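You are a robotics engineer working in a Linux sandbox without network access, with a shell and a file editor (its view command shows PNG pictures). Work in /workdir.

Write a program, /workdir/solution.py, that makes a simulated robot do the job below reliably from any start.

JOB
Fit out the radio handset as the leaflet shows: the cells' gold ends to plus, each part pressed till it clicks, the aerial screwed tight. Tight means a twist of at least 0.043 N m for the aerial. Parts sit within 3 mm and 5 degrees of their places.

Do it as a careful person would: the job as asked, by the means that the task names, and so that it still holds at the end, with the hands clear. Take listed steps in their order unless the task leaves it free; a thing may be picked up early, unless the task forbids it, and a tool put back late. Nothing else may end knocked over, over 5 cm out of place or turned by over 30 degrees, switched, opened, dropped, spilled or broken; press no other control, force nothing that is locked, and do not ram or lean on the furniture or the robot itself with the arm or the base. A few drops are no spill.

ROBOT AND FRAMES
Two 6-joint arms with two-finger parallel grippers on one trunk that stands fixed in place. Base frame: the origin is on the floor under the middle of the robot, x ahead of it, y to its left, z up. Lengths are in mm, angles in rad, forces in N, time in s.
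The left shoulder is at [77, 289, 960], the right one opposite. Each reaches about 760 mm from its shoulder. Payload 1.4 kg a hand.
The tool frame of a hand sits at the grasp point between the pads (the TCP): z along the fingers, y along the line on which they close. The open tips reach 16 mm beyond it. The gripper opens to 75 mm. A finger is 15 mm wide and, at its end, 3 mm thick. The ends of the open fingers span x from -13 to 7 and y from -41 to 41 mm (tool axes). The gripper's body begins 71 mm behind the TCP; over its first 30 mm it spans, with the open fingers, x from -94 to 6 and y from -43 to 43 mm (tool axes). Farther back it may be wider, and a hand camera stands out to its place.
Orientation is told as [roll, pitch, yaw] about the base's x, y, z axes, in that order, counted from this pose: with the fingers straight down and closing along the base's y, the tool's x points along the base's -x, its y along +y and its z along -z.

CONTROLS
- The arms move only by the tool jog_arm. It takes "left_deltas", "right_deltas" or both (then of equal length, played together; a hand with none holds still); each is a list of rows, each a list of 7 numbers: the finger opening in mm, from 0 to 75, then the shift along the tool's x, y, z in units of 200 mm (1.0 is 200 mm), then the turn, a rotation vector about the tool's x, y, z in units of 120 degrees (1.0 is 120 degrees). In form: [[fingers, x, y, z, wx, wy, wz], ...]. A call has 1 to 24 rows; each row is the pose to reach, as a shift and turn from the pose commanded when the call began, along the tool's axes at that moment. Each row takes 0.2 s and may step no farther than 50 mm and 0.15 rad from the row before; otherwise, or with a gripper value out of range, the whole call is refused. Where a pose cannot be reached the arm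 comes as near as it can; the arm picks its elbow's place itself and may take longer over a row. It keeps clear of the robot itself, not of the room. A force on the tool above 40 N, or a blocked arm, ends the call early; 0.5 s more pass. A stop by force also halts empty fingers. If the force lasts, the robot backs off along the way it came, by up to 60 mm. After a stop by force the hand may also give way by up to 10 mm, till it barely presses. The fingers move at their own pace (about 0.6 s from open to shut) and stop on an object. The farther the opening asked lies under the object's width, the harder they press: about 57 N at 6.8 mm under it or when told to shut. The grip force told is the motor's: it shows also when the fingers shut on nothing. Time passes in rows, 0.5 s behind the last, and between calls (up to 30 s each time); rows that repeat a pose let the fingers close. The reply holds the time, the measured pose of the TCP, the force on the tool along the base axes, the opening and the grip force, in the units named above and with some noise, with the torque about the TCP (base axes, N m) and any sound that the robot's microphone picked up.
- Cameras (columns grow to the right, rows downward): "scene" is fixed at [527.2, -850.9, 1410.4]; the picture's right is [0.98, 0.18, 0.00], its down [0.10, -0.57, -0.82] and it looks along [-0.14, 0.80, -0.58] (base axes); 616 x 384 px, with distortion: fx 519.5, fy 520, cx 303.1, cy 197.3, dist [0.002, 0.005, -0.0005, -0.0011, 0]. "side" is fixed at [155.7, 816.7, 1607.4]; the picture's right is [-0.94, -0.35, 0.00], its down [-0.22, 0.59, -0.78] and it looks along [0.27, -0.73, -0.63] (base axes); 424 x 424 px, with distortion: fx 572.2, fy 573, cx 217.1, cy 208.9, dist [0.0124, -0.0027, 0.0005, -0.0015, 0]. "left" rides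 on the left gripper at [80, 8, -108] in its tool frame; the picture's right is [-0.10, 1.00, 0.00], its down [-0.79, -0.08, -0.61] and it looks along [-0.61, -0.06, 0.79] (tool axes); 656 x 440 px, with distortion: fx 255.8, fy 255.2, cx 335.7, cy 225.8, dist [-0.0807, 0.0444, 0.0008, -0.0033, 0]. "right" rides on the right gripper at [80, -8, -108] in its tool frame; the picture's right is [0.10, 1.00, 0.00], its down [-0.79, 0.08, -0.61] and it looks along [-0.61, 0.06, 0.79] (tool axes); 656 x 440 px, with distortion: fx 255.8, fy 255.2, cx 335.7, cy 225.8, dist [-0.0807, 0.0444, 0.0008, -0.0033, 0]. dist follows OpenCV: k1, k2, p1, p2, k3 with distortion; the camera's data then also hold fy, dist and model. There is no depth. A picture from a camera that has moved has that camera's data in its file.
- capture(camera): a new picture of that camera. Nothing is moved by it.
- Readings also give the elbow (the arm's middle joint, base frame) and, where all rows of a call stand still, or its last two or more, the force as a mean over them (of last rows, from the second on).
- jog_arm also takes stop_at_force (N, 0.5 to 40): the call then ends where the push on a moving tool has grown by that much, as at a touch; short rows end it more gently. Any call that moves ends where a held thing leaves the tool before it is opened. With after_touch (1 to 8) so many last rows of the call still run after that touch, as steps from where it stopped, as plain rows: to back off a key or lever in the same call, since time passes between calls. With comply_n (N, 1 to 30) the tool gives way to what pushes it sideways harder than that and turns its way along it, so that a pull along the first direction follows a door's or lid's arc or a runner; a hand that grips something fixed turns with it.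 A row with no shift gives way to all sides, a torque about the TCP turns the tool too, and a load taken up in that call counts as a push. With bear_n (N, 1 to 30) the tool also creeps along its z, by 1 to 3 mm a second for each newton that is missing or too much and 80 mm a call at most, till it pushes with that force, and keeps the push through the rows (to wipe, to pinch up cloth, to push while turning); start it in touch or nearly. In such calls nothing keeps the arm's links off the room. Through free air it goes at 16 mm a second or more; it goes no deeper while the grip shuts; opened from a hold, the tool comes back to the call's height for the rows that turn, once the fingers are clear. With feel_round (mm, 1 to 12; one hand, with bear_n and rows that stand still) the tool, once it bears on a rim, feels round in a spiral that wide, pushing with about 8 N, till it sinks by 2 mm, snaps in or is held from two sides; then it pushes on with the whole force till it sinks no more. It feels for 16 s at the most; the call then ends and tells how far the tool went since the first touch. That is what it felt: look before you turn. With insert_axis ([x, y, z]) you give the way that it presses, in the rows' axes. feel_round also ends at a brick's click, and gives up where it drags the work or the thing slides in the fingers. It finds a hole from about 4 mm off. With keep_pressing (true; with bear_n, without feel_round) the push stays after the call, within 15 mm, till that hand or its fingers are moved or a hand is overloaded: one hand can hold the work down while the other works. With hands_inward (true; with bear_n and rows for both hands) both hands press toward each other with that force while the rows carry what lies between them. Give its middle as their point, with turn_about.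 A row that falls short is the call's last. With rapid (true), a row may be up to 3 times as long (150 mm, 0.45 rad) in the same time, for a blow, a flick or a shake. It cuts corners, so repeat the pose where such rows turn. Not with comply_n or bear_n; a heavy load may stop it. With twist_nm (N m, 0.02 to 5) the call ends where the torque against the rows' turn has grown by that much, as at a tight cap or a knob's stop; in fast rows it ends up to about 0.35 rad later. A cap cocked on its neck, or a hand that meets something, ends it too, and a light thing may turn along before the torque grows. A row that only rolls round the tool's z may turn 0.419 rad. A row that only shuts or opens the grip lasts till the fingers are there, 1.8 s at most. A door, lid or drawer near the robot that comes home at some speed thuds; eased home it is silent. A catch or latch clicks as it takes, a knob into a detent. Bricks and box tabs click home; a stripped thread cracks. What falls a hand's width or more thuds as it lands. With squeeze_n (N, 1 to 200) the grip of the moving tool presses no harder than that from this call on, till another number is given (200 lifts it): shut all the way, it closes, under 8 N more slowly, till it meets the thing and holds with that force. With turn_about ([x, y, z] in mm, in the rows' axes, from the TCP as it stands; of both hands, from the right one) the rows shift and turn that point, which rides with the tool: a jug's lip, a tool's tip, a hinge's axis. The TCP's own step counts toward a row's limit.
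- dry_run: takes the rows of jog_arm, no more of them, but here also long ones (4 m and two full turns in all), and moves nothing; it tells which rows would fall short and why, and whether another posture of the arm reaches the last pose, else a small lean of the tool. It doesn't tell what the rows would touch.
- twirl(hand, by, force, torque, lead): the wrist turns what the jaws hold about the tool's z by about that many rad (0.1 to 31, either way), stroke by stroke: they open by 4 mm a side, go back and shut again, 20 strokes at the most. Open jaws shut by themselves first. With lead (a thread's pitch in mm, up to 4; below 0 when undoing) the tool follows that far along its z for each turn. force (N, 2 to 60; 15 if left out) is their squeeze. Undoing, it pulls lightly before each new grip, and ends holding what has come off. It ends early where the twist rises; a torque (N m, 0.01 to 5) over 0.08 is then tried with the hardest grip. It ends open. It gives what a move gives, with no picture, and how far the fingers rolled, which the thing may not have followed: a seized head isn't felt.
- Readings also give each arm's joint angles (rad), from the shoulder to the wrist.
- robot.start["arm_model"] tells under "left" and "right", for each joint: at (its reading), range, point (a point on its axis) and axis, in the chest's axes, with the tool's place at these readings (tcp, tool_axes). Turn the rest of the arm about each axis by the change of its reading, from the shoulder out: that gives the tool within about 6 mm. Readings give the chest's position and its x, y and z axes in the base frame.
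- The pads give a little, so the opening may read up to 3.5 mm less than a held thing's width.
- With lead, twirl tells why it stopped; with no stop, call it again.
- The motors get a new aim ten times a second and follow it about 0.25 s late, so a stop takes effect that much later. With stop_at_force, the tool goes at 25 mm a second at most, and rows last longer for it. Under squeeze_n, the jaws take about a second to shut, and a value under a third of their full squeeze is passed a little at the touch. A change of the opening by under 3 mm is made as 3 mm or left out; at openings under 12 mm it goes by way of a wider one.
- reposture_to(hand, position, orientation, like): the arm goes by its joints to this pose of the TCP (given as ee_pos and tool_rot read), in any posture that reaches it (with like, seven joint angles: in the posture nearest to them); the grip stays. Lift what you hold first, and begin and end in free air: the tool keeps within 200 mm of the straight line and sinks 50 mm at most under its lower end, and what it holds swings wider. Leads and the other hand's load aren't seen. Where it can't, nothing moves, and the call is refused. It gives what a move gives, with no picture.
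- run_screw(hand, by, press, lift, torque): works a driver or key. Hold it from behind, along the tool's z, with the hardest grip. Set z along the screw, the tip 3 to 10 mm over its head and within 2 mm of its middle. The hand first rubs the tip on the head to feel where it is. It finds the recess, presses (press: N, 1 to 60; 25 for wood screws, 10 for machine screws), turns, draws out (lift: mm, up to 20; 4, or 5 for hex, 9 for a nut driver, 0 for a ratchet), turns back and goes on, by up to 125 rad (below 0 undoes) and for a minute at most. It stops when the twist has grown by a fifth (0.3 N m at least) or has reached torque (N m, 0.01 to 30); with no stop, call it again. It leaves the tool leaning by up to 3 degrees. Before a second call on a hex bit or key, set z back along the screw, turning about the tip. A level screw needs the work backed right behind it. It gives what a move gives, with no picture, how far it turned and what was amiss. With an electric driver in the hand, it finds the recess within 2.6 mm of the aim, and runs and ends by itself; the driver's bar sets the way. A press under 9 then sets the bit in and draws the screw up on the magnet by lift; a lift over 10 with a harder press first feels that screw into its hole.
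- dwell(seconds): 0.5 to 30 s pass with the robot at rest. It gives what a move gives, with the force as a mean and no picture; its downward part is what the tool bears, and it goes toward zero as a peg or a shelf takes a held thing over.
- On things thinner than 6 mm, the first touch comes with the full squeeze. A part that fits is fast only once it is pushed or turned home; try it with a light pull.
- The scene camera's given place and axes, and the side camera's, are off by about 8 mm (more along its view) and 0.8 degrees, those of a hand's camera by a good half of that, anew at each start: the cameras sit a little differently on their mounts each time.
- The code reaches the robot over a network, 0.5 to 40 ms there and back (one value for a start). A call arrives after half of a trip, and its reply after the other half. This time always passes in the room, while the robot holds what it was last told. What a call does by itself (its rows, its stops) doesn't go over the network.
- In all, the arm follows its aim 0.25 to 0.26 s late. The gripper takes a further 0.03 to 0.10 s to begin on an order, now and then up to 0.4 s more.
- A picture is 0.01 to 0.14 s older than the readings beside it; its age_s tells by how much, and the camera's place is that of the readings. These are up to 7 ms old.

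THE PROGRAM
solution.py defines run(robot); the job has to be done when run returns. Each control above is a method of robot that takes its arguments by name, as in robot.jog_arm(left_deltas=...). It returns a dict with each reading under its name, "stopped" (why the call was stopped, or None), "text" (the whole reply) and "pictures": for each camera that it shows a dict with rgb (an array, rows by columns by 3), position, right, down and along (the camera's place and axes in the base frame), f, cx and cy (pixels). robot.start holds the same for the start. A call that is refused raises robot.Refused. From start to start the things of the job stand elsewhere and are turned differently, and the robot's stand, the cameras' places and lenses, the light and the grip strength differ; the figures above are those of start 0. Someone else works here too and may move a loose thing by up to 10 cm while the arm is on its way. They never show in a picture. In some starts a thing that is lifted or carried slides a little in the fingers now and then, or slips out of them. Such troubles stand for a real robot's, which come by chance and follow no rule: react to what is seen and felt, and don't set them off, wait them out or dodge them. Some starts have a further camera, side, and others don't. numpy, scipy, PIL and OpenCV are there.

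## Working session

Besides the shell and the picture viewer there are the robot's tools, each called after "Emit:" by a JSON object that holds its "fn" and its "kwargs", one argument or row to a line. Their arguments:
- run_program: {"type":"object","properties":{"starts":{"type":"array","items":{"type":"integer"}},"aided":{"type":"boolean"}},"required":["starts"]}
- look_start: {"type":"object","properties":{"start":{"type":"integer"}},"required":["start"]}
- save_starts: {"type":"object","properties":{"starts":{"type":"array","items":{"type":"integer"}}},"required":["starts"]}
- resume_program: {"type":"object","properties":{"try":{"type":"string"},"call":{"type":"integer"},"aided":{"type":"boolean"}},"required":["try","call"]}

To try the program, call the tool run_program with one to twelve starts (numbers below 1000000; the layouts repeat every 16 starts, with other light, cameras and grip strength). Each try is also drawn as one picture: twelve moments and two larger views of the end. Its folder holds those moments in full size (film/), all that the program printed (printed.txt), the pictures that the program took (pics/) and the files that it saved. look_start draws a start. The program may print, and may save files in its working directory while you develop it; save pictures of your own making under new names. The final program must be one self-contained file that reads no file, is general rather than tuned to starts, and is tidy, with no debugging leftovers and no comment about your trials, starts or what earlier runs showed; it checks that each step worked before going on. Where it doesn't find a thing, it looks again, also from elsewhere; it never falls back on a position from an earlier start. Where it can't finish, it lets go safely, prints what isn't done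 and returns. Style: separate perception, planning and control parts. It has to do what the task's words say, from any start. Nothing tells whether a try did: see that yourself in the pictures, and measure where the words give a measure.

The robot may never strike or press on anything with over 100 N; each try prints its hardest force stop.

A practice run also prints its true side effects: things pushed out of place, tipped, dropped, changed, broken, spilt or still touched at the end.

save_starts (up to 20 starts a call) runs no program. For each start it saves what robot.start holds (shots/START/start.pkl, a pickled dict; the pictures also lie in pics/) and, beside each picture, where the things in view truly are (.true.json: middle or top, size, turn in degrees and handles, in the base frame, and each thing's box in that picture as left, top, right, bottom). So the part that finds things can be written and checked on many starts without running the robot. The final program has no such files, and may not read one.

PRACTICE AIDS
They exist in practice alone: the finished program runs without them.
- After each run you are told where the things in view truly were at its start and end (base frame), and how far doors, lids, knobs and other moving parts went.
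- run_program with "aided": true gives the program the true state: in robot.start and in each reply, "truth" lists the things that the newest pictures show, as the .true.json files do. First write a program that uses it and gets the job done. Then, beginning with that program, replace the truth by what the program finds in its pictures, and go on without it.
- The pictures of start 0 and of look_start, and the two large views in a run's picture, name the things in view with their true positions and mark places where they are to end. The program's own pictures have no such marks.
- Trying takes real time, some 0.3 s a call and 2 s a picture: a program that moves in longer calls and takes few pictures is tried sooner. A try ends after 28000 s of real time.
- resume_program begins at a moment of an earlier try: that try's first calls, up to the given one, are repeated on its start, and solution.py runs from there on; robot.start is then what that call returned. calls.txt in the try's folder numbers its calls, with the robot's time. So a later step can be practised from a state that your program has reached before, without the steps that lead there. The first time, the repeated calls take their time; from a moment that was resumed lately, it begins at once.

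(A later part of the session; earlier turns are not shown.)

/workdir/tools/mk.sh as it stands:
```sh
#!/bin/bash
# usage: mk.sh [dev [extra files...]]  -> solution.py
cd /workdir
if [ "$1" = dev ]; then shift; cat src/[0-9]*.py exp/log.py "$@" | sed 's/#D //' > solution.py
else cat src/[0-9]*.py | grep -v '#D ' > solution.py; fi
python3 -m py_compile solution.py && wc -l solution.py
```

View /workdir/tmp/a.png

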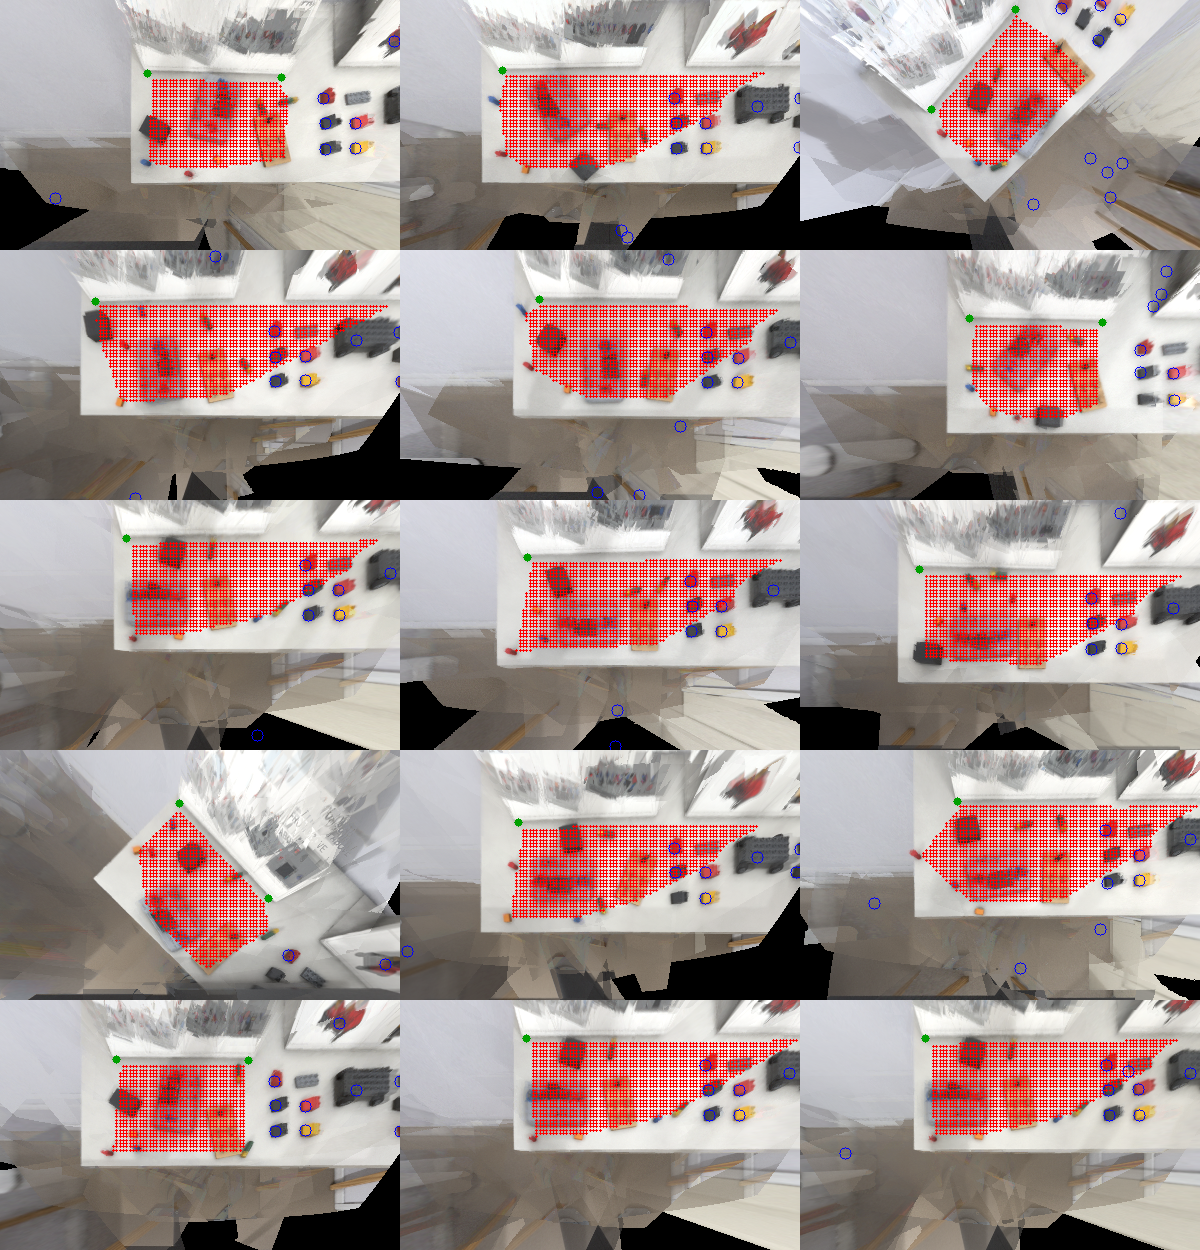

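```bash
cd /workdir && tools/mk.sh dev && wc -l src/*.py solution.py && ls runs | tail -10
```

```text
2506 solution.py
    14 src/00_head.py
   162 src/10_geometry.py
   143 src/20_view.py
   163 src/21_handset.py
   109 src/23_outline.py
    24 src/24_hand.py
   137 src/25_calibration.py
   207 src/26_parts.py
    96 src/27_room.py
    54 src/30_survey.py
   229 src/31_clearance.py
   297 src/32_holds.py
   221 src/40_arm.py
   191 src/45_bench.py
   368 src/50_job.py
  2506 solution.py
  4921 total
045_start12
046_start6
047_start20
047_start21
047_start22
047_start23
047_start24
047_start38
047_start54
047_start60
```

```bash
cd /workdir && cat src/50_job.py
```

```text
# ======================================================================================
# Control: the steps of the job
# ======================================================================================

FULL_SQUEEZE = 200
SEAT_TRIES, HOME_ATTEMPTS, MOST_SEARCHES, MOST_STEPS = 14, 4, 7, 40
PRESSES, POKES = (10, 16, 22, 28), (8, 14, 20, 25, 30, 35)
# the aerial counts as tight once it has taken well over the 0.043 N m that are asked for
TIGHT_TWIST, SCREW_PRESS, DRY_STROKES, LEAST_TURNS, MOST_TURNS = 0.06, 4.0, 2, 3.4, 6.0


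def headroom(part):
    """How far the open fingers have to rise from a grip to be clear of the part."""
    return 90.0 if part.kind is AERIAL else 40.0


def foot_of(kind, T, held):
    """The point under the middle of a held part that has pose T, in the tool's frame."""
    return apply(held @ inverse(T), np.append(T[:2, 3], kind.foot(T)))


def hover(arm, T, point, height):
    """Brings the tool so far over pose T that the shoulder alone would lower a point of it into place."""
    way = arm.slopes(arm.reach(T), point)[:3, 1]
    return arm.settle(pose(position=height * way / way[2]) @ T, point, 1.5)


def grips_squarely(arm, hold):
    return -5.0 < arm.width - hold.width < 2.0


def let_go(bench, part, opening):
    bench.load = None
    bench.arm.grip(opening)
    bench.rise(headroom(part))


def see_from_about(bench, part, over):
    """Measures a loose part from the pose over it, or from beside that; returns whether it showed."""
    if bench.see_part(part, 5.0) is not None:
        return True
    arm, asides, seen = bench.arm, shift(z=10) @ over @ shift(y=np.array([35.0, -35.0])), False
    for aside in asides[pose_costs(arm.model, asides, arm.width, bench.world, bench.world.boxes()) < HOPELESS]:
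        if not seen:
            bench.travel(aside)
            seen = bench.see_part(part, 5.0) is not None
    bench.travel(over)
    return seen


def lifts_handset(bench):
    """Tries by a light pull whether the handset comes along with the load."""
    arm, start = bench.arm, bench.arm.tool
    shows = bench.see_handset(arm.look(), 6.0) is not None
    bench.rise(16)
    moved = bench.see_handset(arm.look(), 6.0)
    if lifted := shows and (moved is None or moved > 6):
        arm.glide(start, step=5.0)
        bench.see_handset(arm.look(), 12.0)
    return lifted


def take(bench, part):
    """Grips a loose part and lifts it."""
    world = bench.world
    grip = Route(bench.models, world, part).grip()
    if grip is None:
        if (other := hindrance(bench.models, world, part)) is None:
            part.in_way_of = None
            raise Lost("the %s cannot be gripped where it lies" % part.name)
        other.in_way_of = part.pose[:3, 3]
        #D print("  TROUBLE:", other.name, "is in the way")
        return
    arm, planned = bench.use(grip.side), inverse(part.pose) @ grip.tool
    opening = widest_opening(arm.model, grip, world, world.boxes(part))
    #D print("  take", part.name, grip.side, "cost %.1f lean %.0f skew %.1f opening %.0f" % (grip.cost, lean(grip.tool), grip.skew, opening), part.pose[:3, 3])
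    over, on_handset = raised(arm.model, grip.tool, headroom(part)), world.on_handset(part.pose)
    bench.travel(over, opening)
    if not (seen := see_from_about(bench, part, over)) and not on_handset:
        raise Lost("the %s is not where it was" % part.name)
    arm.glide(shift(z=14) @ part.pose @ planned)
    for _ in range(3):
        arm.settle(part.pose @ planned, TIP_MIDDLE, 1.5)
        bench.see_part(part, 1.5)
        if np.linalg.norm(apply(arm.tool, TIP_MIDDLE) - apply(part.pose @ planned, TIP_MIDDLE)) < 2.5:
            break
    arm.grip(0)
    #D log("    width %.1f of %.1f" % (arm.width, grip.hold.width), deg(inverse(part.pose @ planned) @ arm.tool))
    if not grips_squarely(arm, grip.hold):
        let_go(bench, part, opening)
        part.pose = None if on_handset else part.pose
        raise Trouble("the fingers did not close squarely on the %s" % part.name)
    if grip.skew:
        part.pose = about(apply(arm.tool, TIP_MIDDLE), grip.skew) @ part.pose
        return let_go(bench, part, opening)
    bench.load = Load(part, grip.hold, squared(inverse(arm.tool) @ part.pose, inverse(planned)), arm.width, seen)
    if on_handset and lifts_handset(bench):
        part.set_in()
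        part.fitted = np.linalg.norm((part.pose - world.place_of(part))[:2, 3]) < 3
        return let_go(bench, part, opening)
    bench.rise(35)
    bench.see_load(arm.look())


def deliver(bench, part):
    """Brings the load to its seat, or to a place from which it can be gripped better."""
    arm, load = bench.arm, bench.load
    choice = Route(bench.models, bench.world, part).destination(arm.side, load.present_hold, load.trusted)
    if choice is None:
        raise Trouble("there is no way to set the %s down" % part.name)
    seats, tool = choice
    #D print("  deliver", part.name, "seat" if seats else "relay", "lean %.0f" % lean(tool), tool[:3, 3])
    (put_down if not seats else lay_in if part.kind is CELL else insert)(bench, part, tool)


def put_down(bench, part, tool):
    arm, load = bench.arm, bench.load
    place = tool @ load.held
    bench.travel(raised(arm.model, tool, 25))
    bench.see_load(arm.look())
    foot = foot_of(part.kind, place, load.held)
    hover(arm, place @ inverse(load.held), foot, 2.0)
    arm.lower(foot, 4.0)
    part.pose = pose(place[:3, :3], np.append((arm.tool @ load.held)[:2, 3], place[2, 3]))
    part.in_way_of = None
    let_go(bench, part, load.hold.width + 8)


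def see_seat(bench, T):
    """Looks at the handset from over pose T, or else from farther back; returns how far the handset had moved."""
    for lookout in lookouts(bench.arm.model, bench.world, T, bench.arm.width):
        bench.travel(lookout)
        view = bench.arm.look()
        if bench.load:
            bench.see_load(view)
        if (moved := bench.see_handset(view, 6.0)) is not None:
            return moved
    raise Lost("the handset is not where it was")


def line_up(bench, place):
    """Brings the load close over a place, given in the handset's frame, and looks at both from there.
    Returns the point under the load's middle."""
    arm, load = bench.arm, bench.load
    for _ in range(2):
        hover(arm, bench.tool_for(place), foot_of(load.part.kind, place, load.held), 6.0)
        view = arm.look()
        if bench.see_load(view) + (bench.see_handset(view, 1.5) or 0.0) < 2.0:
            break
    return foot_of(load.part.kind, place, load.held)


def lay_in(bench, part, tool):
    """Lays a cell in aslant and slides its low end against the bay's wall, so that the other end drops in."""
    arm, load = bench.arm, bench.load
    stop = inverse(bench.world.handset) @ tool @ load.held
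    low_end = -np.sign(stop[2, 0])
    if see_seat(bench, shift(z=8) @ tool) > 12:
        return
    arm.glide(bench.tool_for(shift(-3.5 * low_end, 0, 26) @ stop))
    foot = line_up(bench, shift(-3.5 * low_end, 0, 11) @ stop)
    arm.settle(bench.tool_for(shift(-3.5 * low_end, 0, 5) @ stop), foot, 1.5)
    #D show = lambda tag: log("   ", tag, deg(shift(*-stop[:3, 3]) @ inverse(bench.world.handset) @ arm.tool @ load.held @ inverse(pose(stop[:3, :3]))), arm.force, "w %.1f" % arm.width, arm.reply.get("heard", "")); show("in %d" % low_end)
    for height in (3.5, -2.0):
        arm.glide(bench.tool_for(shift(4.5 * low_end, 0, height) @ stop), step=3.0)
        #D show(height)
    bench.feel_load()
    part.set_in()
    let_go(bench, part, load.hold.width + 6)


def insert(bench, part, tool):
    """Sets the load into its seat and presses or turns it on as far as the hold allows."""
    arm, load, world, first_turn = bench.arm, bench.load, bench.world, 0.0
    if part.kind is AERIAL:
        tool, first_turn, _ = best_stroke(arm.model, world, part, tool)
    seat = pose((inverse(world.handset) @ tool @ load.held)[:3, :3], part.seat[:3, 3])
    if see_seat(bench, shift(z=part.travel) @ tool) > 12:
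        return

    def offset():
        foot = foot_of(part.kind, seat, load.held)
        return apply(inverse(world.handset) @ arm.tool, foot) - apply(seat @ inverse(load.held), foot)

    clicks, misses = arm.clicks, []
    sight = unit((seat - inverse(world.handset) @ tool @ arm.model.mount)[:3, 3] * (1, 1, 0))
    for _ in range(SEAT_TRIES):
        aim = next_aim(sight[:2], misses)
        mouth = shift(*aim, part.travel) @ seat
        arm.glide(bench.tool_for(shift(z=17) @ mouth))
        foot = line_up(bench, mouth)
        goal = apply(bench.tool_for(mouth), foot)
        arm.trim(foot, goal, 0.3)
        #D show = lambda tag: log("   ", tag, offset(), deg(inverse(world.handset) @ arm.tool @ load.held @ inverse(pose(seat[:3, :3])))[3:], arm.force, "w %.1f" % arm.width, arm.reply.get("heard", "")); show("trimmed")
        arm.lower(foot, apply(arm.tool, foot)[2] - goal[2] + 2.5)
        misses.append((aim, offset()[:2]))
        #D show("lowered")
        arm.glide(shift(z=-2 - offset()[2]) @ arm.tool, step=4.0)
        #D show("sunk"); print("    try", aim, "sight", sight[:2], "height %.1f" % offset()[2])
        bench.feel_load()
        if (offset()[2] < part.entered and np.linalg.norm(offset()[:2]) < 5.5) or arm.clicks > clicks:
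            break
    else:
        load.trusted = False
        raise Trouble("the %s does not enter its seat" % part.name)
    bench.load = None
    part.set_in()
    if part.kind is AERIAL:
        arm.wind(foot, -first_turn, SCREW_PRESS)
    else:
        for force in PRESSES:
            if arm.clicks == clicks:
                arm.push(foot, force, np.clip(offset()[2], 0, 5))
                #D show(force)
        part.fitted = arm.clicks > clicks
    arm.relax()
    let_go(bench, part, load.hold.width + 6)


def poke(bench, part):
    """Presses a seated part home with the fingertips: in its middle, and a long one then near each end."""
    world, opening = bench.world, 6.0 * (part.kind is CELL)
    along = (0.0, 17.0, -17.0)[(part.attempts - 1) % 3] * (part.kind.half[0] > 20)
    plan = plan_poke(bench.models, world, part, apply(part.seat, (along, 0, part.kind.half[2])), opening)
    if plan is None:
        raise Trouble("there is no way to press on the %s" % part.name)
    side, tool, point = plan
    arm = bench.use(side)
    #D print("  poke", part.name, side, along, "lean %.0f" % lean(tool))
    bench.travel(raised(arm.model, world.handset @ tool, 35), opening)
    if see_seat(bench, world.handset @ tool) > 12:
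        return
    top, clicks = apply(world.handset @ tool, point), arm.clicks
    arm.glide(shift(z=part.entered + 14) @ world.handset @ tool)
    hover(arm, world.handset @ tool, point, part.entered + 5)
    arm.trim(point, top, 0.5)
    arm.lower(point, apply(arm.tool, point)[2] - top[2])
    for force in POKES:
        if arm.clicks > clicks or apply(arm.tool, point)[2] < top[2] - 6:
            break
        arm.push(point, force, 2.0)
        #D log("   ", force, apply(inverse(world.handset) @ arm.tool, point) - apply(tool, point), arm.force, arm.reply.get("heard", ""))
    part.fitted = arm.clicks > clicks
    arm.relax()
    bench.rise(35)


def screw(bench, part):
    """Turns the seated aerial on, stroke by stroke, till the pads keep slipping on it. The first strokes are made
    with open fingers, to tell the joints' friction from the twist on the aerial."""
    world = bench.world
    plan = plan_stroke(bench.models, world, part)
    if plan is None:
        raise Trouble("there is no room to turn the aerial")
    side, tool, angle = plan
    # with about this squeeze the pads slip at 0.1 N m, which spares the thread
    arm, squeeze, torques, turns = bench.use(side), 25.0 + 3 * part.attempts, [], 0.0
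    #D print("  screw", side, "angle %.0f lean %.0f" % (np.degrees(angle), lean(tool)))
    bench.travel(raised(arm.model, world.handset @ tool, headroom(part)), SCREW_OPENING)
    if (bench.see_handset(arm.look(), 6.0) or 0.0) > 12:
        return
    arm.glide(shift(z=12) @ world.handset @ tool)
    while not part.fitted and turns < MOST_TURNS:
        bench.see_handset(arm.look(), 2.0)
        #D tell("aerial", "handset")
        axis, gripping = apply(world.handset @ part.seat, AERIAL_GRIP), len(torques) >= DRY_STROKES
        arm.settle(world.handset @ tool, TIP_MIDDLE, 1.5)
        if gripping:
            arm.grip(0, squeeze_n=squeeze)
            if not grips_squarely(arm, SCREW_HOLDS[0]):
                part.seated, part.pose = part.attempts < 2, None
                raise Lost("the aerial is not on its stud")
        #D start = arm.tool
        torques.append(arm.wind(apply(inverse(arm.tool), axis) * (1, 0, 1), -angle, SCREW_PRESS * gripping))
        #D log("    stroke", len(torques), "w %.1f" % arm.width, "turned %.1f" % np.degrees(untwist(arm.tool @ inverse(start))[5]), np.array(arm.reply[side + "_wrist_torque"]) * 1000, arm.force, "q", np.degrees(arm.motors[2:4]), "lag", np.round((arm.aim - arm.motors) * 1000).astype(int), "off", apply(inverse(arm.tool), axis), arm.reply.get("heard", ""))
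        arm.relax()
        arm.grip(SCREW_OPENING)
        turned, lifts = untwist(arm.tool @ inverse(world.handset @ tool))[5], np.linspace(0, 12, 9)
        arm.follow(arm.reach(about(axis, np.linspace(turned, 0, 9)) @ shift(z=lifts) @ world.handset @ tool))
        turns -= gripping * turned / (2 * np.pi)
        part.fitted = turns > LEAST_TURNS and min(torques[-3:]) - np.mean(torques[:DRY_STROKES]) > TIGHT_TWIST
    #D print("  torques", np.round(np.array(torques) * 1000).astype(int))
    arm.grip(SCREW_OPENING, squeeze_n=FULL_SQUEEZE)
    bench.rise(headroom(part))


def recover(bench, height=40.0):
    """Gets the working hand clear after a step that went wrong."""
    arm = bench.arm
    with contextlib.suppress(Trouble):
        bench.feel_load()
    for _ in range(3):
        with contextlib.suppress(Trouble):
            if not bench.load:
                arm.grip(arm.width + 8)
                arm.grip(arm.opening, squeeze_n=FULL_SQUEEZE)
            if bench.world and arm.tool[2, 3] < bench.world.table + 110:
                bench.rise(height)
            return


def advance(bench, part):
    """Takes the next step with a part whose place is known."""
    if bench.load:
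        deliver(bench, part)
    elif not part.seated:
        take(bench, part)
    elif part.attempts < HOME_ATTEMPTS:
        part.attempts += 1
        (screw if part.kind is AERIAL else poke)(bench, part)
    else:
        part.seated, part.pose = False, shift(z=part.entered) @ bench.world.place_of(part)
        #D print("  TROUBLE: takes it out again")


def fit(bench, part):
    """Works on a part, and on those in its way, till it is fitted; raises Trouble if that does not succeed."""
    lost, searches, clicks = False, 0, bench.clicks
    last = Trouble("the %s did not go home" % part.name)
    for _ in range(MOST_STEPS):
        if part.fitted:
            #D print("FITTED", part.name, "clock", bench.arm.reply["clock"])
            return
        if searches > MOST_SEARCHES or (part.kind is AERIAL and part.seated and part.attempts >= HOME_ATTEMPTS):
            break
        #D save_state(bench)
        subject = bench.load.part if bench.load else bench.world.first_to_move(part)
        try:
            if lost or not (bench.load or subject.seated or subject.pose is not None):
                #D print("  look round", searches)
                bench.look_round(searches)
                lost, searches = False, searches + 1
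            else:
                advance(bench, subject)
        except Trouble as trouble:
            #D print("  TROUBLE", trouble, "clock", bench.arm.reply["clock"])
            last, lost = trouble, isinstance(trouble, Lost)
            bench.world.mishaps[bench.arm.side].append(bench.arm.tool)
            if bench.clicks > clicks and subject is part and part.kind is not AERIAL:
                bench.load, part.seated, part.fitted = None, True, True
            recover(bench, headroom(subject))
    raise last


def withdraw(bench):
    """Sets down what is still held and takes the working hand away."""
    for _ in range(3):
        try:
            if load := bench.load:
                cost, tool = Route(bench.models, bench.world, load.part).relay(bench.arm.side, load.present_hold)
                if cost < HOPELESS:
                    put_down(bench, load.part, tool)
            return bench.park()
        except Trouble:
            recover(bench)


def run(robot):
    bench = Bench(robot)
    try:
        bench.get_ready()
        for part in bench.world.parts:
            fit(bench, part)
    except Trouble as trouble:
        print("Stopped:", trouble)
    withdraw(bench)
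    undone = [part.name for part in (bench.world.parts if bench.world else job_parts()) if not part.fitted]
    print("Not fitted: " + ", ".join(undone) if undone else "The handset is fitted out.")
```

Emit:
{"fn": "run_program", "kwargs": {
  "starts": [70,86,102,118,25,26,27]
}}

```text
start 70: the program ran to its end; ended at 1356 s after 660 calls; force stops 0; side effects: none; picture: runs/048_start70/film.png
truly, at the start (base frame, mm): radio handset middle [530.0, 129.0, 767.0], turned 90.0 degrees; green cell middle [696.0, -34.0, 747.0], turned -13.0 degrees; green cell middle [519.0, -234.0, 747.0], turned 137.0 degrees; cell cover middle [680.0, 84.0, 752.0], turned 71.0 degrees; crystal middle [442.0, 65.0, 744.0], turned -10.0 degrees; red stick knob middle [435.0, 198.0, 750.0], turned 172.0 degrees; blue stick knob middle [491.0, -165.0, 750.0], turned 108.0 degrees; aerial middle [591.0, -49.0, 798.0], turned -81.0 degrees; black two-by-two sloped brick middle [505.0, -325.0, 752.0], turned 94.0 degrees; cell holder middle [539.0, -57.0, 750.0], turned -81.0 degrees; black two-by-two sloped brick middle [580.0, -325.0, 752.0], turned 97.0 degrees; yellow two-by-two sloped brick middle [505.0, -415.0, 752.0], turned 87.0 degrees; red two-by-two sloped brick middle [580.0, -415.0, 752.0], turned 92.0 degrees; red two-by-two sloped brick middle [655.0, -325.0, 752.0], turned -90.0 degrees; grey two-by-four building plate middle [655.0, -415.0, 745.0], turned -82.0 degrees
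truly, at the end (base frame, mm): radio handset middle [528.0, 123.0, 767.0], turned 96.0 degrees; green cell middle [564.0, 127.0, 781.0], turned 94.0 degrees; green cell middle [534.0, 124.0, 781.0], turned 97.0 degrees; cell cover middle [549.0, 125.0, 782.0], turned 96.0 degrees; crystal middle [491.0, 79.0, 782.0], turned -84.0 degrees; red stick knob middle [542.0, 64.0, 794.0], turned -1.0 degrees; blue stick knob middle [530.0, 184.0, 794.0], turned 124.0 degrees; aerial middle [488.0, 119.0, 825.0], turned -1.0 degrees; black two-by-two sloped brick middle [505.0, -325.0, 752.0], turned 94.0 degrees; yellow two-by-two sloped brick middle [505.0, -415.0, 752.0], turned 87.0 degrees; black two-by-two sloped brick middle [580.0, -325.0, 752.0], turned 97.0 degrees; red two-by-two sloped brick middle [580.0, -415.0, 752.0], turned 92.0 degrees
truly, parts that move: toy wheel turns from 0 (shut) to 360 (open) degrees: 0 at the start, 0 to 0 on the way, 0 at the end
The handset is fitted out.

start 86: the program ran to its end; ended at 3079 s after 1482 calls; force stops 1, the hardest at 40 N; side effects: hs red on the floor; picture: runs/048_start86/film.png
truly, at the start (base frame, mm): radio handset middle [530.0, 129.0, 767.0], turned 90.0 degrees; green cell middle [696.0, -34.0, 747.0], turned -13.0 degrees; green cell middle [519.0, -234.0, 747.0], turned 137.0 degrees; cell cover middle [680.0, 84.0, 752.0], turned 71.0 degrees; crystal middle [442.0, 65.0, 744.0], turned -10.0 degrees; red stick knob middle [435.0, 198.0, 750.0], turned 172.0 degrees; blue stick knob middle [491.0, -165.0, 750.0], turned 108.0 degrees; aerial middle [591.0, -49.0, 798.0], turned -81.0 degrees; cell holder middle [539.0, -57.0, 750.0], turned -81.0 degrees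; black two-by-two sloped brick middle [505.0, -325.0, 752.0], turned 94.0 degrees; black two-by-two sloped brick middle [580.0, -325.0, 752.0], turned 97.0 degrees; yellow two-by-two sloped brick middle [505.0, -415.0, 752.0], turned 87.0 degrees
truly, at the end (base frame, mm): radio handset middle [539.0, 131.0, 767.0], turned 98.0 degrees; green cell middle [575.0, 137.0, 782.0], turned 97.0 degrees; green cell middle [545.0, 132.0, 781.0], turned 101.0 degrees; cell cover middle [560.0, 134.0, 783.0], turned 98.0 degrees; crystal middle [504.0, 86.0, 782.0], turned -82.0 degrees; red stick knob middle [391.0, 268.0, 8.0], turned -92.0 degrees; blue stick knob middle [491.0, -165.0, 750.0], turned 108.0 degrees; aerial middle [591.0, -49.0, 798.0], turned -81.0 degrees; black two-by-two sloped brick middle [505.0, -325.0, 752.0], turned 94.0 degrees; yellow two-by-two sloped brick middle [505.0, -415.0, 752.0], turned 87.0 degrees; black two-by-two sloped brick middle [580.0, -325.0, 752.0], turned 97.0 degrees; red two-by-two sloped brick middle [580.0, -415.0, 752.0], turned 92.0 degrees
truly, parts that move: toy wheel turns from 0 (shut) to 360 (open) degrees: 0 at the start, 0 to 0 on the way, 0 at the end
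  TROUBLE: takes it out again
  TROUBLE the fingers did not close squarely on the second cell clock 643.4
  TROUBLE the crystal is not where it was clock 783.5
  look round 0
  TROUBLE the left arm stopped: stopped in row 8 (left hand): the force on the tool passed its limit at 40 N (the readings are from after the stop); the commanded pose is now the measured one clock 1285.9
  TROUBLE the red knob is not where it was clock 1741.5
  look round 0
  TROUBLE the fingers did not close squarely on the red knob clock 1848.7
  TROUBLE the fingers did not close squarely on the red knob clock 1897.5
  TROUBLE the fingers did not close squarely on the red knob clock 1944.5
  TROUBLE the red knob is not where it was clock 1959.3
  look round 1
  TROUBLE the fingers did not close squarely on the red knob clock 2151.0
  TROUBLE the red knob is not where it was clock 2168.5
  look round 2
  look round 3
  look round 4
  look round 5
  TROUBLE the red knob cannot be gripped where it lies clock 2755.7
  look round 6
  look round 7
Stopped: the red knob cannot be gripped where it lies
Not fitted: red knob, blue knob, aerial

start 102: the program ran to its end; ended at 1200 s after 598 calls; force stops 0; side effects: none; picture: runs/048_start102/film.png
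truly, at the start (base frame, mm): radio handset middle [530.0, 129.0, 767.0], turned 90.0 degrees; green cell middle [696.0, -34.0, 747.0], turned -13.0 degrees; green cell middle [519.0, -234.0, 747.0], turned 137.0 degrees; cell cover middle [680.0, 84.0, 752.0], turned 71.0 degrees; crystal middle [442.0, 65.0, 744.0], turned -10.0 degrees; red stick knob middle [435.0, 198.0, 750.0], turned 172.0 degrees; blue stick knob middle [491.0, -165.0, 750.0], turned 108.0 degrees; aerial middle [591.0, -49.0, 798.0], turned -81.0 degrees; cell holder middle [539.0, -57.0, 750.0], turned -81.0 degrees; black two-by-two sloped brick middle [505.0, -325.0, 752.0], turned 94.0 degrees
truly, at the end (base frame, mm): radio handset middle [530.0, 126.0, 767.0], turned 90.0 degrees; green cell middle [566.0, 126.0, 781.0], turned 88.0 degrees; green cell middle [536.0, 126.0, 781.0], turned 89.0 degrees; cell cover middle [551.0, 126.0, 782.0], turned 90.0 degrees; crystal middle [488.0, 87.0, 782.0], turned -91.0 degrees; red stick knob middle [537.0, 66.0, 794.0], turned -12.0 degrees; blue stick knob middle [538.0, 186.0, 794.0], turned 116.0 degrees; aerial middle [490.0, 127.0, 825.0], turned 7.0 degrees; black two-by-two sloped brick middle [505.0, -325.0, 752.0], turned 94.0 degrees; yellow two-by-two sloped brick middle [505.0, -415.0, 752.0], turned 87.0 degrees; black two-by-two sloped brick middle [580.0, -325.0, 752.0], turned 97.0 degrees; red two-by-two sloped brick middle [580.0, -415.0, 752.0], turned 92.0 degrees
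truly, parts that move: toy wheel turns from 0 (shut) to 360 (open) degrees: 0 at the start, 0 to 0 on the way, 0 at the end; toy wheel turns from 0 (shut) to 360 (open) degrees: 0 at the start, 0 to 0 on the way, 0 at the end; toy wheel turns from 0 (shut) to 360 (open) degrees: 0 at the start, 0 to 0 on the way, 0 at the end; toy wheel turns from 0 (shut) to 360 (open) degrees: 0 at the start, 0 to 0 on the way, 0 at the end
  TROUBLE: aerial is in the way
The handset is fitted out.

start 118: the program ran to its end; ended at 534 s after 241 calls; force stops 0; side effects: hs cell0 is still touched; picture: runs/048_start118/film.png
truly, at the start (base frame, mm): radio handset middle [530.0, 129.0, 767.0], turned 90.0 degrees; green cell middle [696.0, -34.0, 747.0], turned -13.0 degrees; green cell middle [519.0, -234.0, 747.0], turned 137.0 degrees; cell cover middle [680.0, 84.0, 752.0], turned 71.0 degrees; crystal middle [442.0, 65.0, 744.0], turned -10.0 degrees; red stick knob middle [435.0, 198.0, 750.0], turned 172.0 degrees; blue stick knob middle [491.0, -165.0, 750.0], turned 108.0 degrees; aerial middle [591.0, -49.0, 798.0], turned -81.0 degrees; cell holder middle [539.0, -57.0, 750.0], turned -81.0 degrees; black two-by-two sloped brick middle [505.0, -325.0, 752.0], turned 94.0 degrees; black two-by-two sloped brick middle [580.0, -325.0, 752.0], turned 97.0 degrees; yellow two-by-two sloped brick middle [505.0, -415.0, 752.0], turned 87.0 degrees
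truly, at the end (base frame, mm): radio handset middle [530.0, 128.0, 767.0], turned 90.0 degrees; green cell middle [344.0, 311.0, 1067.0], turned 2.0 degrees; green cell middle [536.0, 128.0, 781.0], turned 92.0 degrees; cell cover middle [680.0, 84.0, 752.0], turned 71.0 degrees; crystal middle [442.0, 65.0, 744.0], turned -10.0 degrees; red stick knob middle [435.0, 198.0, 750.0], turned 172.0 degrees; blue stick knob middle [491.0, -165.0, 750.0], turned 108.0 degrees; aerial middle [591.0, -49.0, 798.0], turned -81.0 degrees; black two-by-two sloped brick middle [505.0, -325.0, 752.0], turned 94.0 degrees; yellow two-by-two sloped brick middle [505.0, -415.0, 752.0], turned 87.0 degrees; black two-by-two sloped brick middle [580.0, -325.0, 752.0], turned 97.0 degrees; red two-by-two sloped brick middle [580.0, -415.0, 752.0], turned 92.0 degrees
truly, parts that move: toy wheel turns from 0 (shut) to 360 (open) degrees: 0 at the start, 0 to 0 on the way, 0 at the end
1
  TROUBLE there is no way to set the second cell down clock 496.6
  TROUBLE there is no way to set the second cell down clock 496.6
  TROUBLE there is no way to set the second cell down clock 496.6
  TROUBLE there is no way to set the second cell down clock 496.6
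  TROUBLE there is no way to set the second cell down clock 496.6
  TROUBLE there is no way to set the second cell down clock 496.6
  TROUBLE there is no way to set the second cell down clock 496.6
  TROUBLE there is no way to set the second cell down clock 496.6
  TROUBLE there is no way to set the second cell down clock 496.6
  TROUBLE there is no way to set the second cell down clock 496.6
  TROUBLE there is no way to set the second cell down clock 496.6
  TROUBLE there is no way to set the second cell down clock 496.6
  TROUBLE there is no way to set the second cell down clock 496.6
  TROUBLE there is no way to set the second cell down clock 496.6
  TROUBLE there is no way to set the second cell down clock 496.6
  TROUBLE there is no way to set the second cell down clock 496.6
  TROUBLE there is no way to set the second cell down clock 496.6
  TROUBLE there is no way to set the second cell down clock 496.6
  TROUBLE there is no way to set the second cell down clock 496.6
  TROUBLE there is no way to set the second cell down clock 496.6
  TROUBLE there is no way to set the second cell down clock 496.6
  TROUBLE there is no way to set the second cell down clock 496.6
  TROUBLE there is no way to set the second cell down clock 496.6
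  TROUBLE there is no way to set the second cell down clock 496.6
  TROUBLE there is no way to set the second cell down clock 496.6
  TROUBLE there is no way to set the second cell down clock 496.6
  TROUBLE there is no way to set the second cell down clock 496.6
  TROUBLE there is no way to set the second cell down clock 496.6
  TROUBLE there is no way to set the second cell down clock 496.6
  TROUBLE there is no way to set the second cell down clock 496.6
  TROUBLE there is no way to set the second cell down clock 496.6
  TROUBLE there is no way to set the second cell down clock 496.6
  TROUBLE there is no way to set the second cell down clock 496.6
  TROUBLE there is no way to set the second cell down clock 496.6
  TROUBLE there is no way to set the second cell down clock 496.6
  TROUBLE there is no way to set the second cell down clock 496.6
Stopped: there is no way to set the second cell down
Not fitted: second cell, cover, crystal, red knob, blue knob, aerial

start 25: the program ran to its end; ended at 1061 s after 523 calls; force stops 0; side effects: none; picture: runs/048_start25/film.png
truly, at the start (base frame, mm): radio handset middle [490.0, -35.0, 767.0], turned -174.0 degrees; green cell middle [617.0, -245.0, 747.0], turned -139.0 degrees; green cell middle [413.0, -303.0, 747.0], turned 174.0 degrees; cell cover middle [612.0, 108.0, 752.0], turned 169.0 degrees; crystal middle [484.0, 147.0, 744.0], turned 34.0 degrees; red stick knob middle [398.0, 132.0, 750.0], turned -85.0 degrees; blue stick knob middle [507.0, 77.0, 750.0], turned -156.0 degrees; aerial middle [639.0, -173.0, 798.0], turned -89.0 degrees; black two-by-two sloped brick middle [455.0, -375.0, 752.0], turned 94.0 degrees; cell holder middle [587.0, -174.0, 750.0], turned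 -89.0 degrees; black two-by-two sloped brick middle [530.0, -375.0, 752.0], turned 97.0 degrees; yellow two-by-two sloped brick middle [455.0, -465.0, 752.0], turned 87.0 degrees; red two-by-two sloped brick middle [605.0, -375.0, 752.0], turned -90.0 degrees; red two-by-two sloped brick middle [530.0, -465.0, 752.0], turned 92.0 degrees; grey two-by-four building plate middle [605.0, -465.0, 745.0], turned -82.0 degrees
truly, at the end (base frame, mm): radio handset middle [492.0, -37.0, 767.0], turned -173.0 degrees; green cell middle [491.0, -31.0, 781.0], turned -173.0 degrees; cell cover middle [490.0, -17.0, 782.0], turned -173.0 degrees; crystal middle [537.0, -73.0, 782.0], turned 7.0 degrees; red stick knob middle [551.0, -22.0, 794.0], turned -106.0 degrees; blue stick knob middle [432.0, -37.0, 794.0], turned 6.0 degrees; aerial middle [497.0, -77.0, 825.0], turned -22.0 degrees; black two-by-two sloped brick middle [455.0, -375.0, 752.0], turned 94.0 degrees; yellow two-by-two sloped brick middle [455.0, -465.0, 752.0], turned 87.0 degrees; black two-by-two sloped brick middle [530.0, -375.0, 752.0], turned 97.0 degrees; red two-by-two sloped brick middle [530.0, -465.0, 752.0], turned 92.0 degrees; red two-by-two sloped brick middle [605.0, -375.0, 752.0], turned -90.0 degrees
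truly, parts that move: toy wheel turns from 0 (shut) to 360 (open) degrees: 0 at the start, 0 to 0 on the way, 0 at the end; toy wheel turns from 0 (shut) to 360 (open) degrees: 0 at the start, 0 to 0 on the way, 0 at the end; toy wheel turns from 0 (shut) to 360 (open) degrees: 0 at the start, 0 to 0 on the way, 0 at the end
The handset is fitted out.

start 26: the program ran to its end; ended at 1011 s after 489 calls; force stops 0; side effects: none; picture: runs/048_start26/film.png
truly, at the start (base frame, mm): radio handset middle [516.0, -98.0, 767.0], turned 137.0 degrees; green cell middle [513.0, -336.0, 747.0], turned -165.0 degrees; green cell middle [636.0, -264.0, 747.0], turned 52.0 degrees; cell cover middle [511.0, 108.0, 752.0], turned -116.0 degrees; crystal middle [587.0, 43.0, 744.0], turned 63.0 degrees; red stick knob middle [393.0, 60.0, 750.0], turned -17.0 degrees; blue stick knob middle [421.0, 126.0, 750.0], turned 66.0 degrees; aerial middle [541.0, -274.0, 798.0], turned -97.0 degrees; yellow two-by-two sloped brick middle [455.0, -515.0, 752.0], turned 87.0 degrees; black two-by-two sloped brick middle [455.0, -425.0, 752.0], turned 94.0 degrees; red two-by-two sloped brick middle [530.0, -515.0, 752.0], turned 92.0 degrees; black two-by-two sloped brick middle [530.0, -425.0, 752.0], turned 97.0 degrees; toy wheel middle [535.0, -611.0, 754.0], turned to 0.0 degrees (shut 0.0, open 360.0); cell holder middle [489.0, -267.0, 750.0], turned -97.0 degrees; toy wheel middle [535.0, -709.0, 754.0], turned to 0.0 degrees (shut 0.0, open 360.0); grey two-by-four building plate middle [605.0, -515.0, 745.0], turned -82.0 degrees
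truly, at the end (base frame, mm): radio handset middle [517.0, -99.0, 767.0], turned 138.0 degrees; green cell middle [521.0, -94.0, 781.0], turned 141.0 degrees; green cell middle [541.0, -72.0, 781.0], turned 136.0 degrees; cell cover middle [531.0, -83.0, 782.0], turned 138.0 degrees; crystal middle [519.0, -156.0, 782.0], turned -40.0 degrees; red stick knob middle [567.0, -133.0, 794.0], turned -39.0 degrees; blue stick knob middle [477.0, -53.0, 794.0], turned 98.0 degrees; aerial middle [490.0, -129.0, 825.0], turned -26.0 degrees; black two-by-two sloped brick middle [455.0, -425.0, 752.0], turned 94.0 degrees; cell holder middle [486.0, -267.0, 750.0], turned -98.0 degrees; black two-by-two sloped brick middle [530.0, -425.0, 752.0], turned 97.0 degrees; yellow two-by-two sloped brick middle [455.0, -515.0, 752.0], turned 87.0 degrees
truly, parts that move: toy wheel turns from 0 (shut) to 360 (open) degrees: 0 at the start, 0 to 0 on the way, 0 at the end; toy wheel turns from 0 (shut) to 360 (open) degrees: 0 at the start, 0 to 0 on the way, 0 at the end; toy wheel turns from 0 (shut) to 360 (open) degrees: 0 at the start, 0 to 0 on the way, 0 at the end
The handset is fitted out.

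start 27: the program ran to its end; ended at 1018 s after 497 calls; force stops 0; side effects: none; picture: runs/048_start27/film.png
truly, at the start (base frame, mm): radio handset middle [441.0, 97.0, 767.0], turned 179.0 degrees; green cell middle [506.0, -156.0, 747.0], turned 157.0 degrees; green cell middle [360.0, 11.0, 747.0], turned 141.0 degrees; cell cover middle [573.0, 220.0, 752.0], turned -74.0 degrees; crystal middle [496.0, 194.0, 744.0], turned -125.0 degrees; red stick knob middle [579.0, 89.0, 750.0], turned 128.0 degrees; blue stick knob middle [341.0, -54.0, 750.0], turned 119.0 degrees; aerial middle [546.0, -112.0, 798.0], turned -117.0 degrees; cell holder middle [500.0, -88.0, 750.0], turned -117.0 degrees; black two-by-two sloped brick middle [405.0, -275.0, 752.0], turned 94.0 degrees; black two-by-two sloped brick middle [480.0, -275.0, 752.0], turned 97.0 degrees; yellow two-by-two sloped brick middle [405.0, -365.0, 752.0], turned 87.0 degrees; red two-by-two sloped brick middle [555.0, -275.0, 752.0], turned -90.0 degrees; red two-by-two sloped brick middle [480.0, -365.0, 752.0], turned 92.0 degrees
truly, at the end (base frame, mm): radio handset middle [440.0, 98.0, 767.0], turned 178.0 degrees; green cell middle [441.0, 134.0, 781.0], turned 176.0 degrees; green cell middle [440.0, 104.0, 781.0], turned 180.0 degrees; cell cover middle [441.0, 119.0, 782.0], turned -1.0 degrees; crystal middle [479.0, 55.0, 782.0], turned -1.0 degrees; red stick knob middle [500.0, 104.0, 794.0], turned 127.0 degrees; blue stick knob middle [380.0, 107.0, 794.0], turned 149.0 degrees; aerial middle [439.0, 58.0, 825.0], turned -55.0 degrees; black two-by-two sloped brick middle [405.0, -275.0, 752.0], turned 94.0 degrees; yellow two-by-two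 sloped brick middle [405.0, -365.0, 752.0], turned 87.0 degrees; black two-by-two sloped brick middle [480.0, -275.0, 752.0], turned 97.0 degrees; red two-by-two sloped brick middle [480.0, -365.0, 752.0], turned 92.0 degrees; toy wheel middle [485.0, -461.0, 754.0], turned to 0.0 degrees (shut 0.0, open 360.0); red two-by-two sloped brick middle [555.0, -275.0, 752.0], turned -90.0 degrees; grey two-by-four building plate middle [555.0, -365.0, 745.0], turned -82.0 degrees; dark grey wheeled base middle [525.0, -510.0, 758.0], turned -90.0 degrees
truly, parts that move: toy wheel turns from 0 (shut) to 360 (open) degrees: 0 at the start, 0 to 0 on the way, 0 at the end
The handset is fitted out.
```

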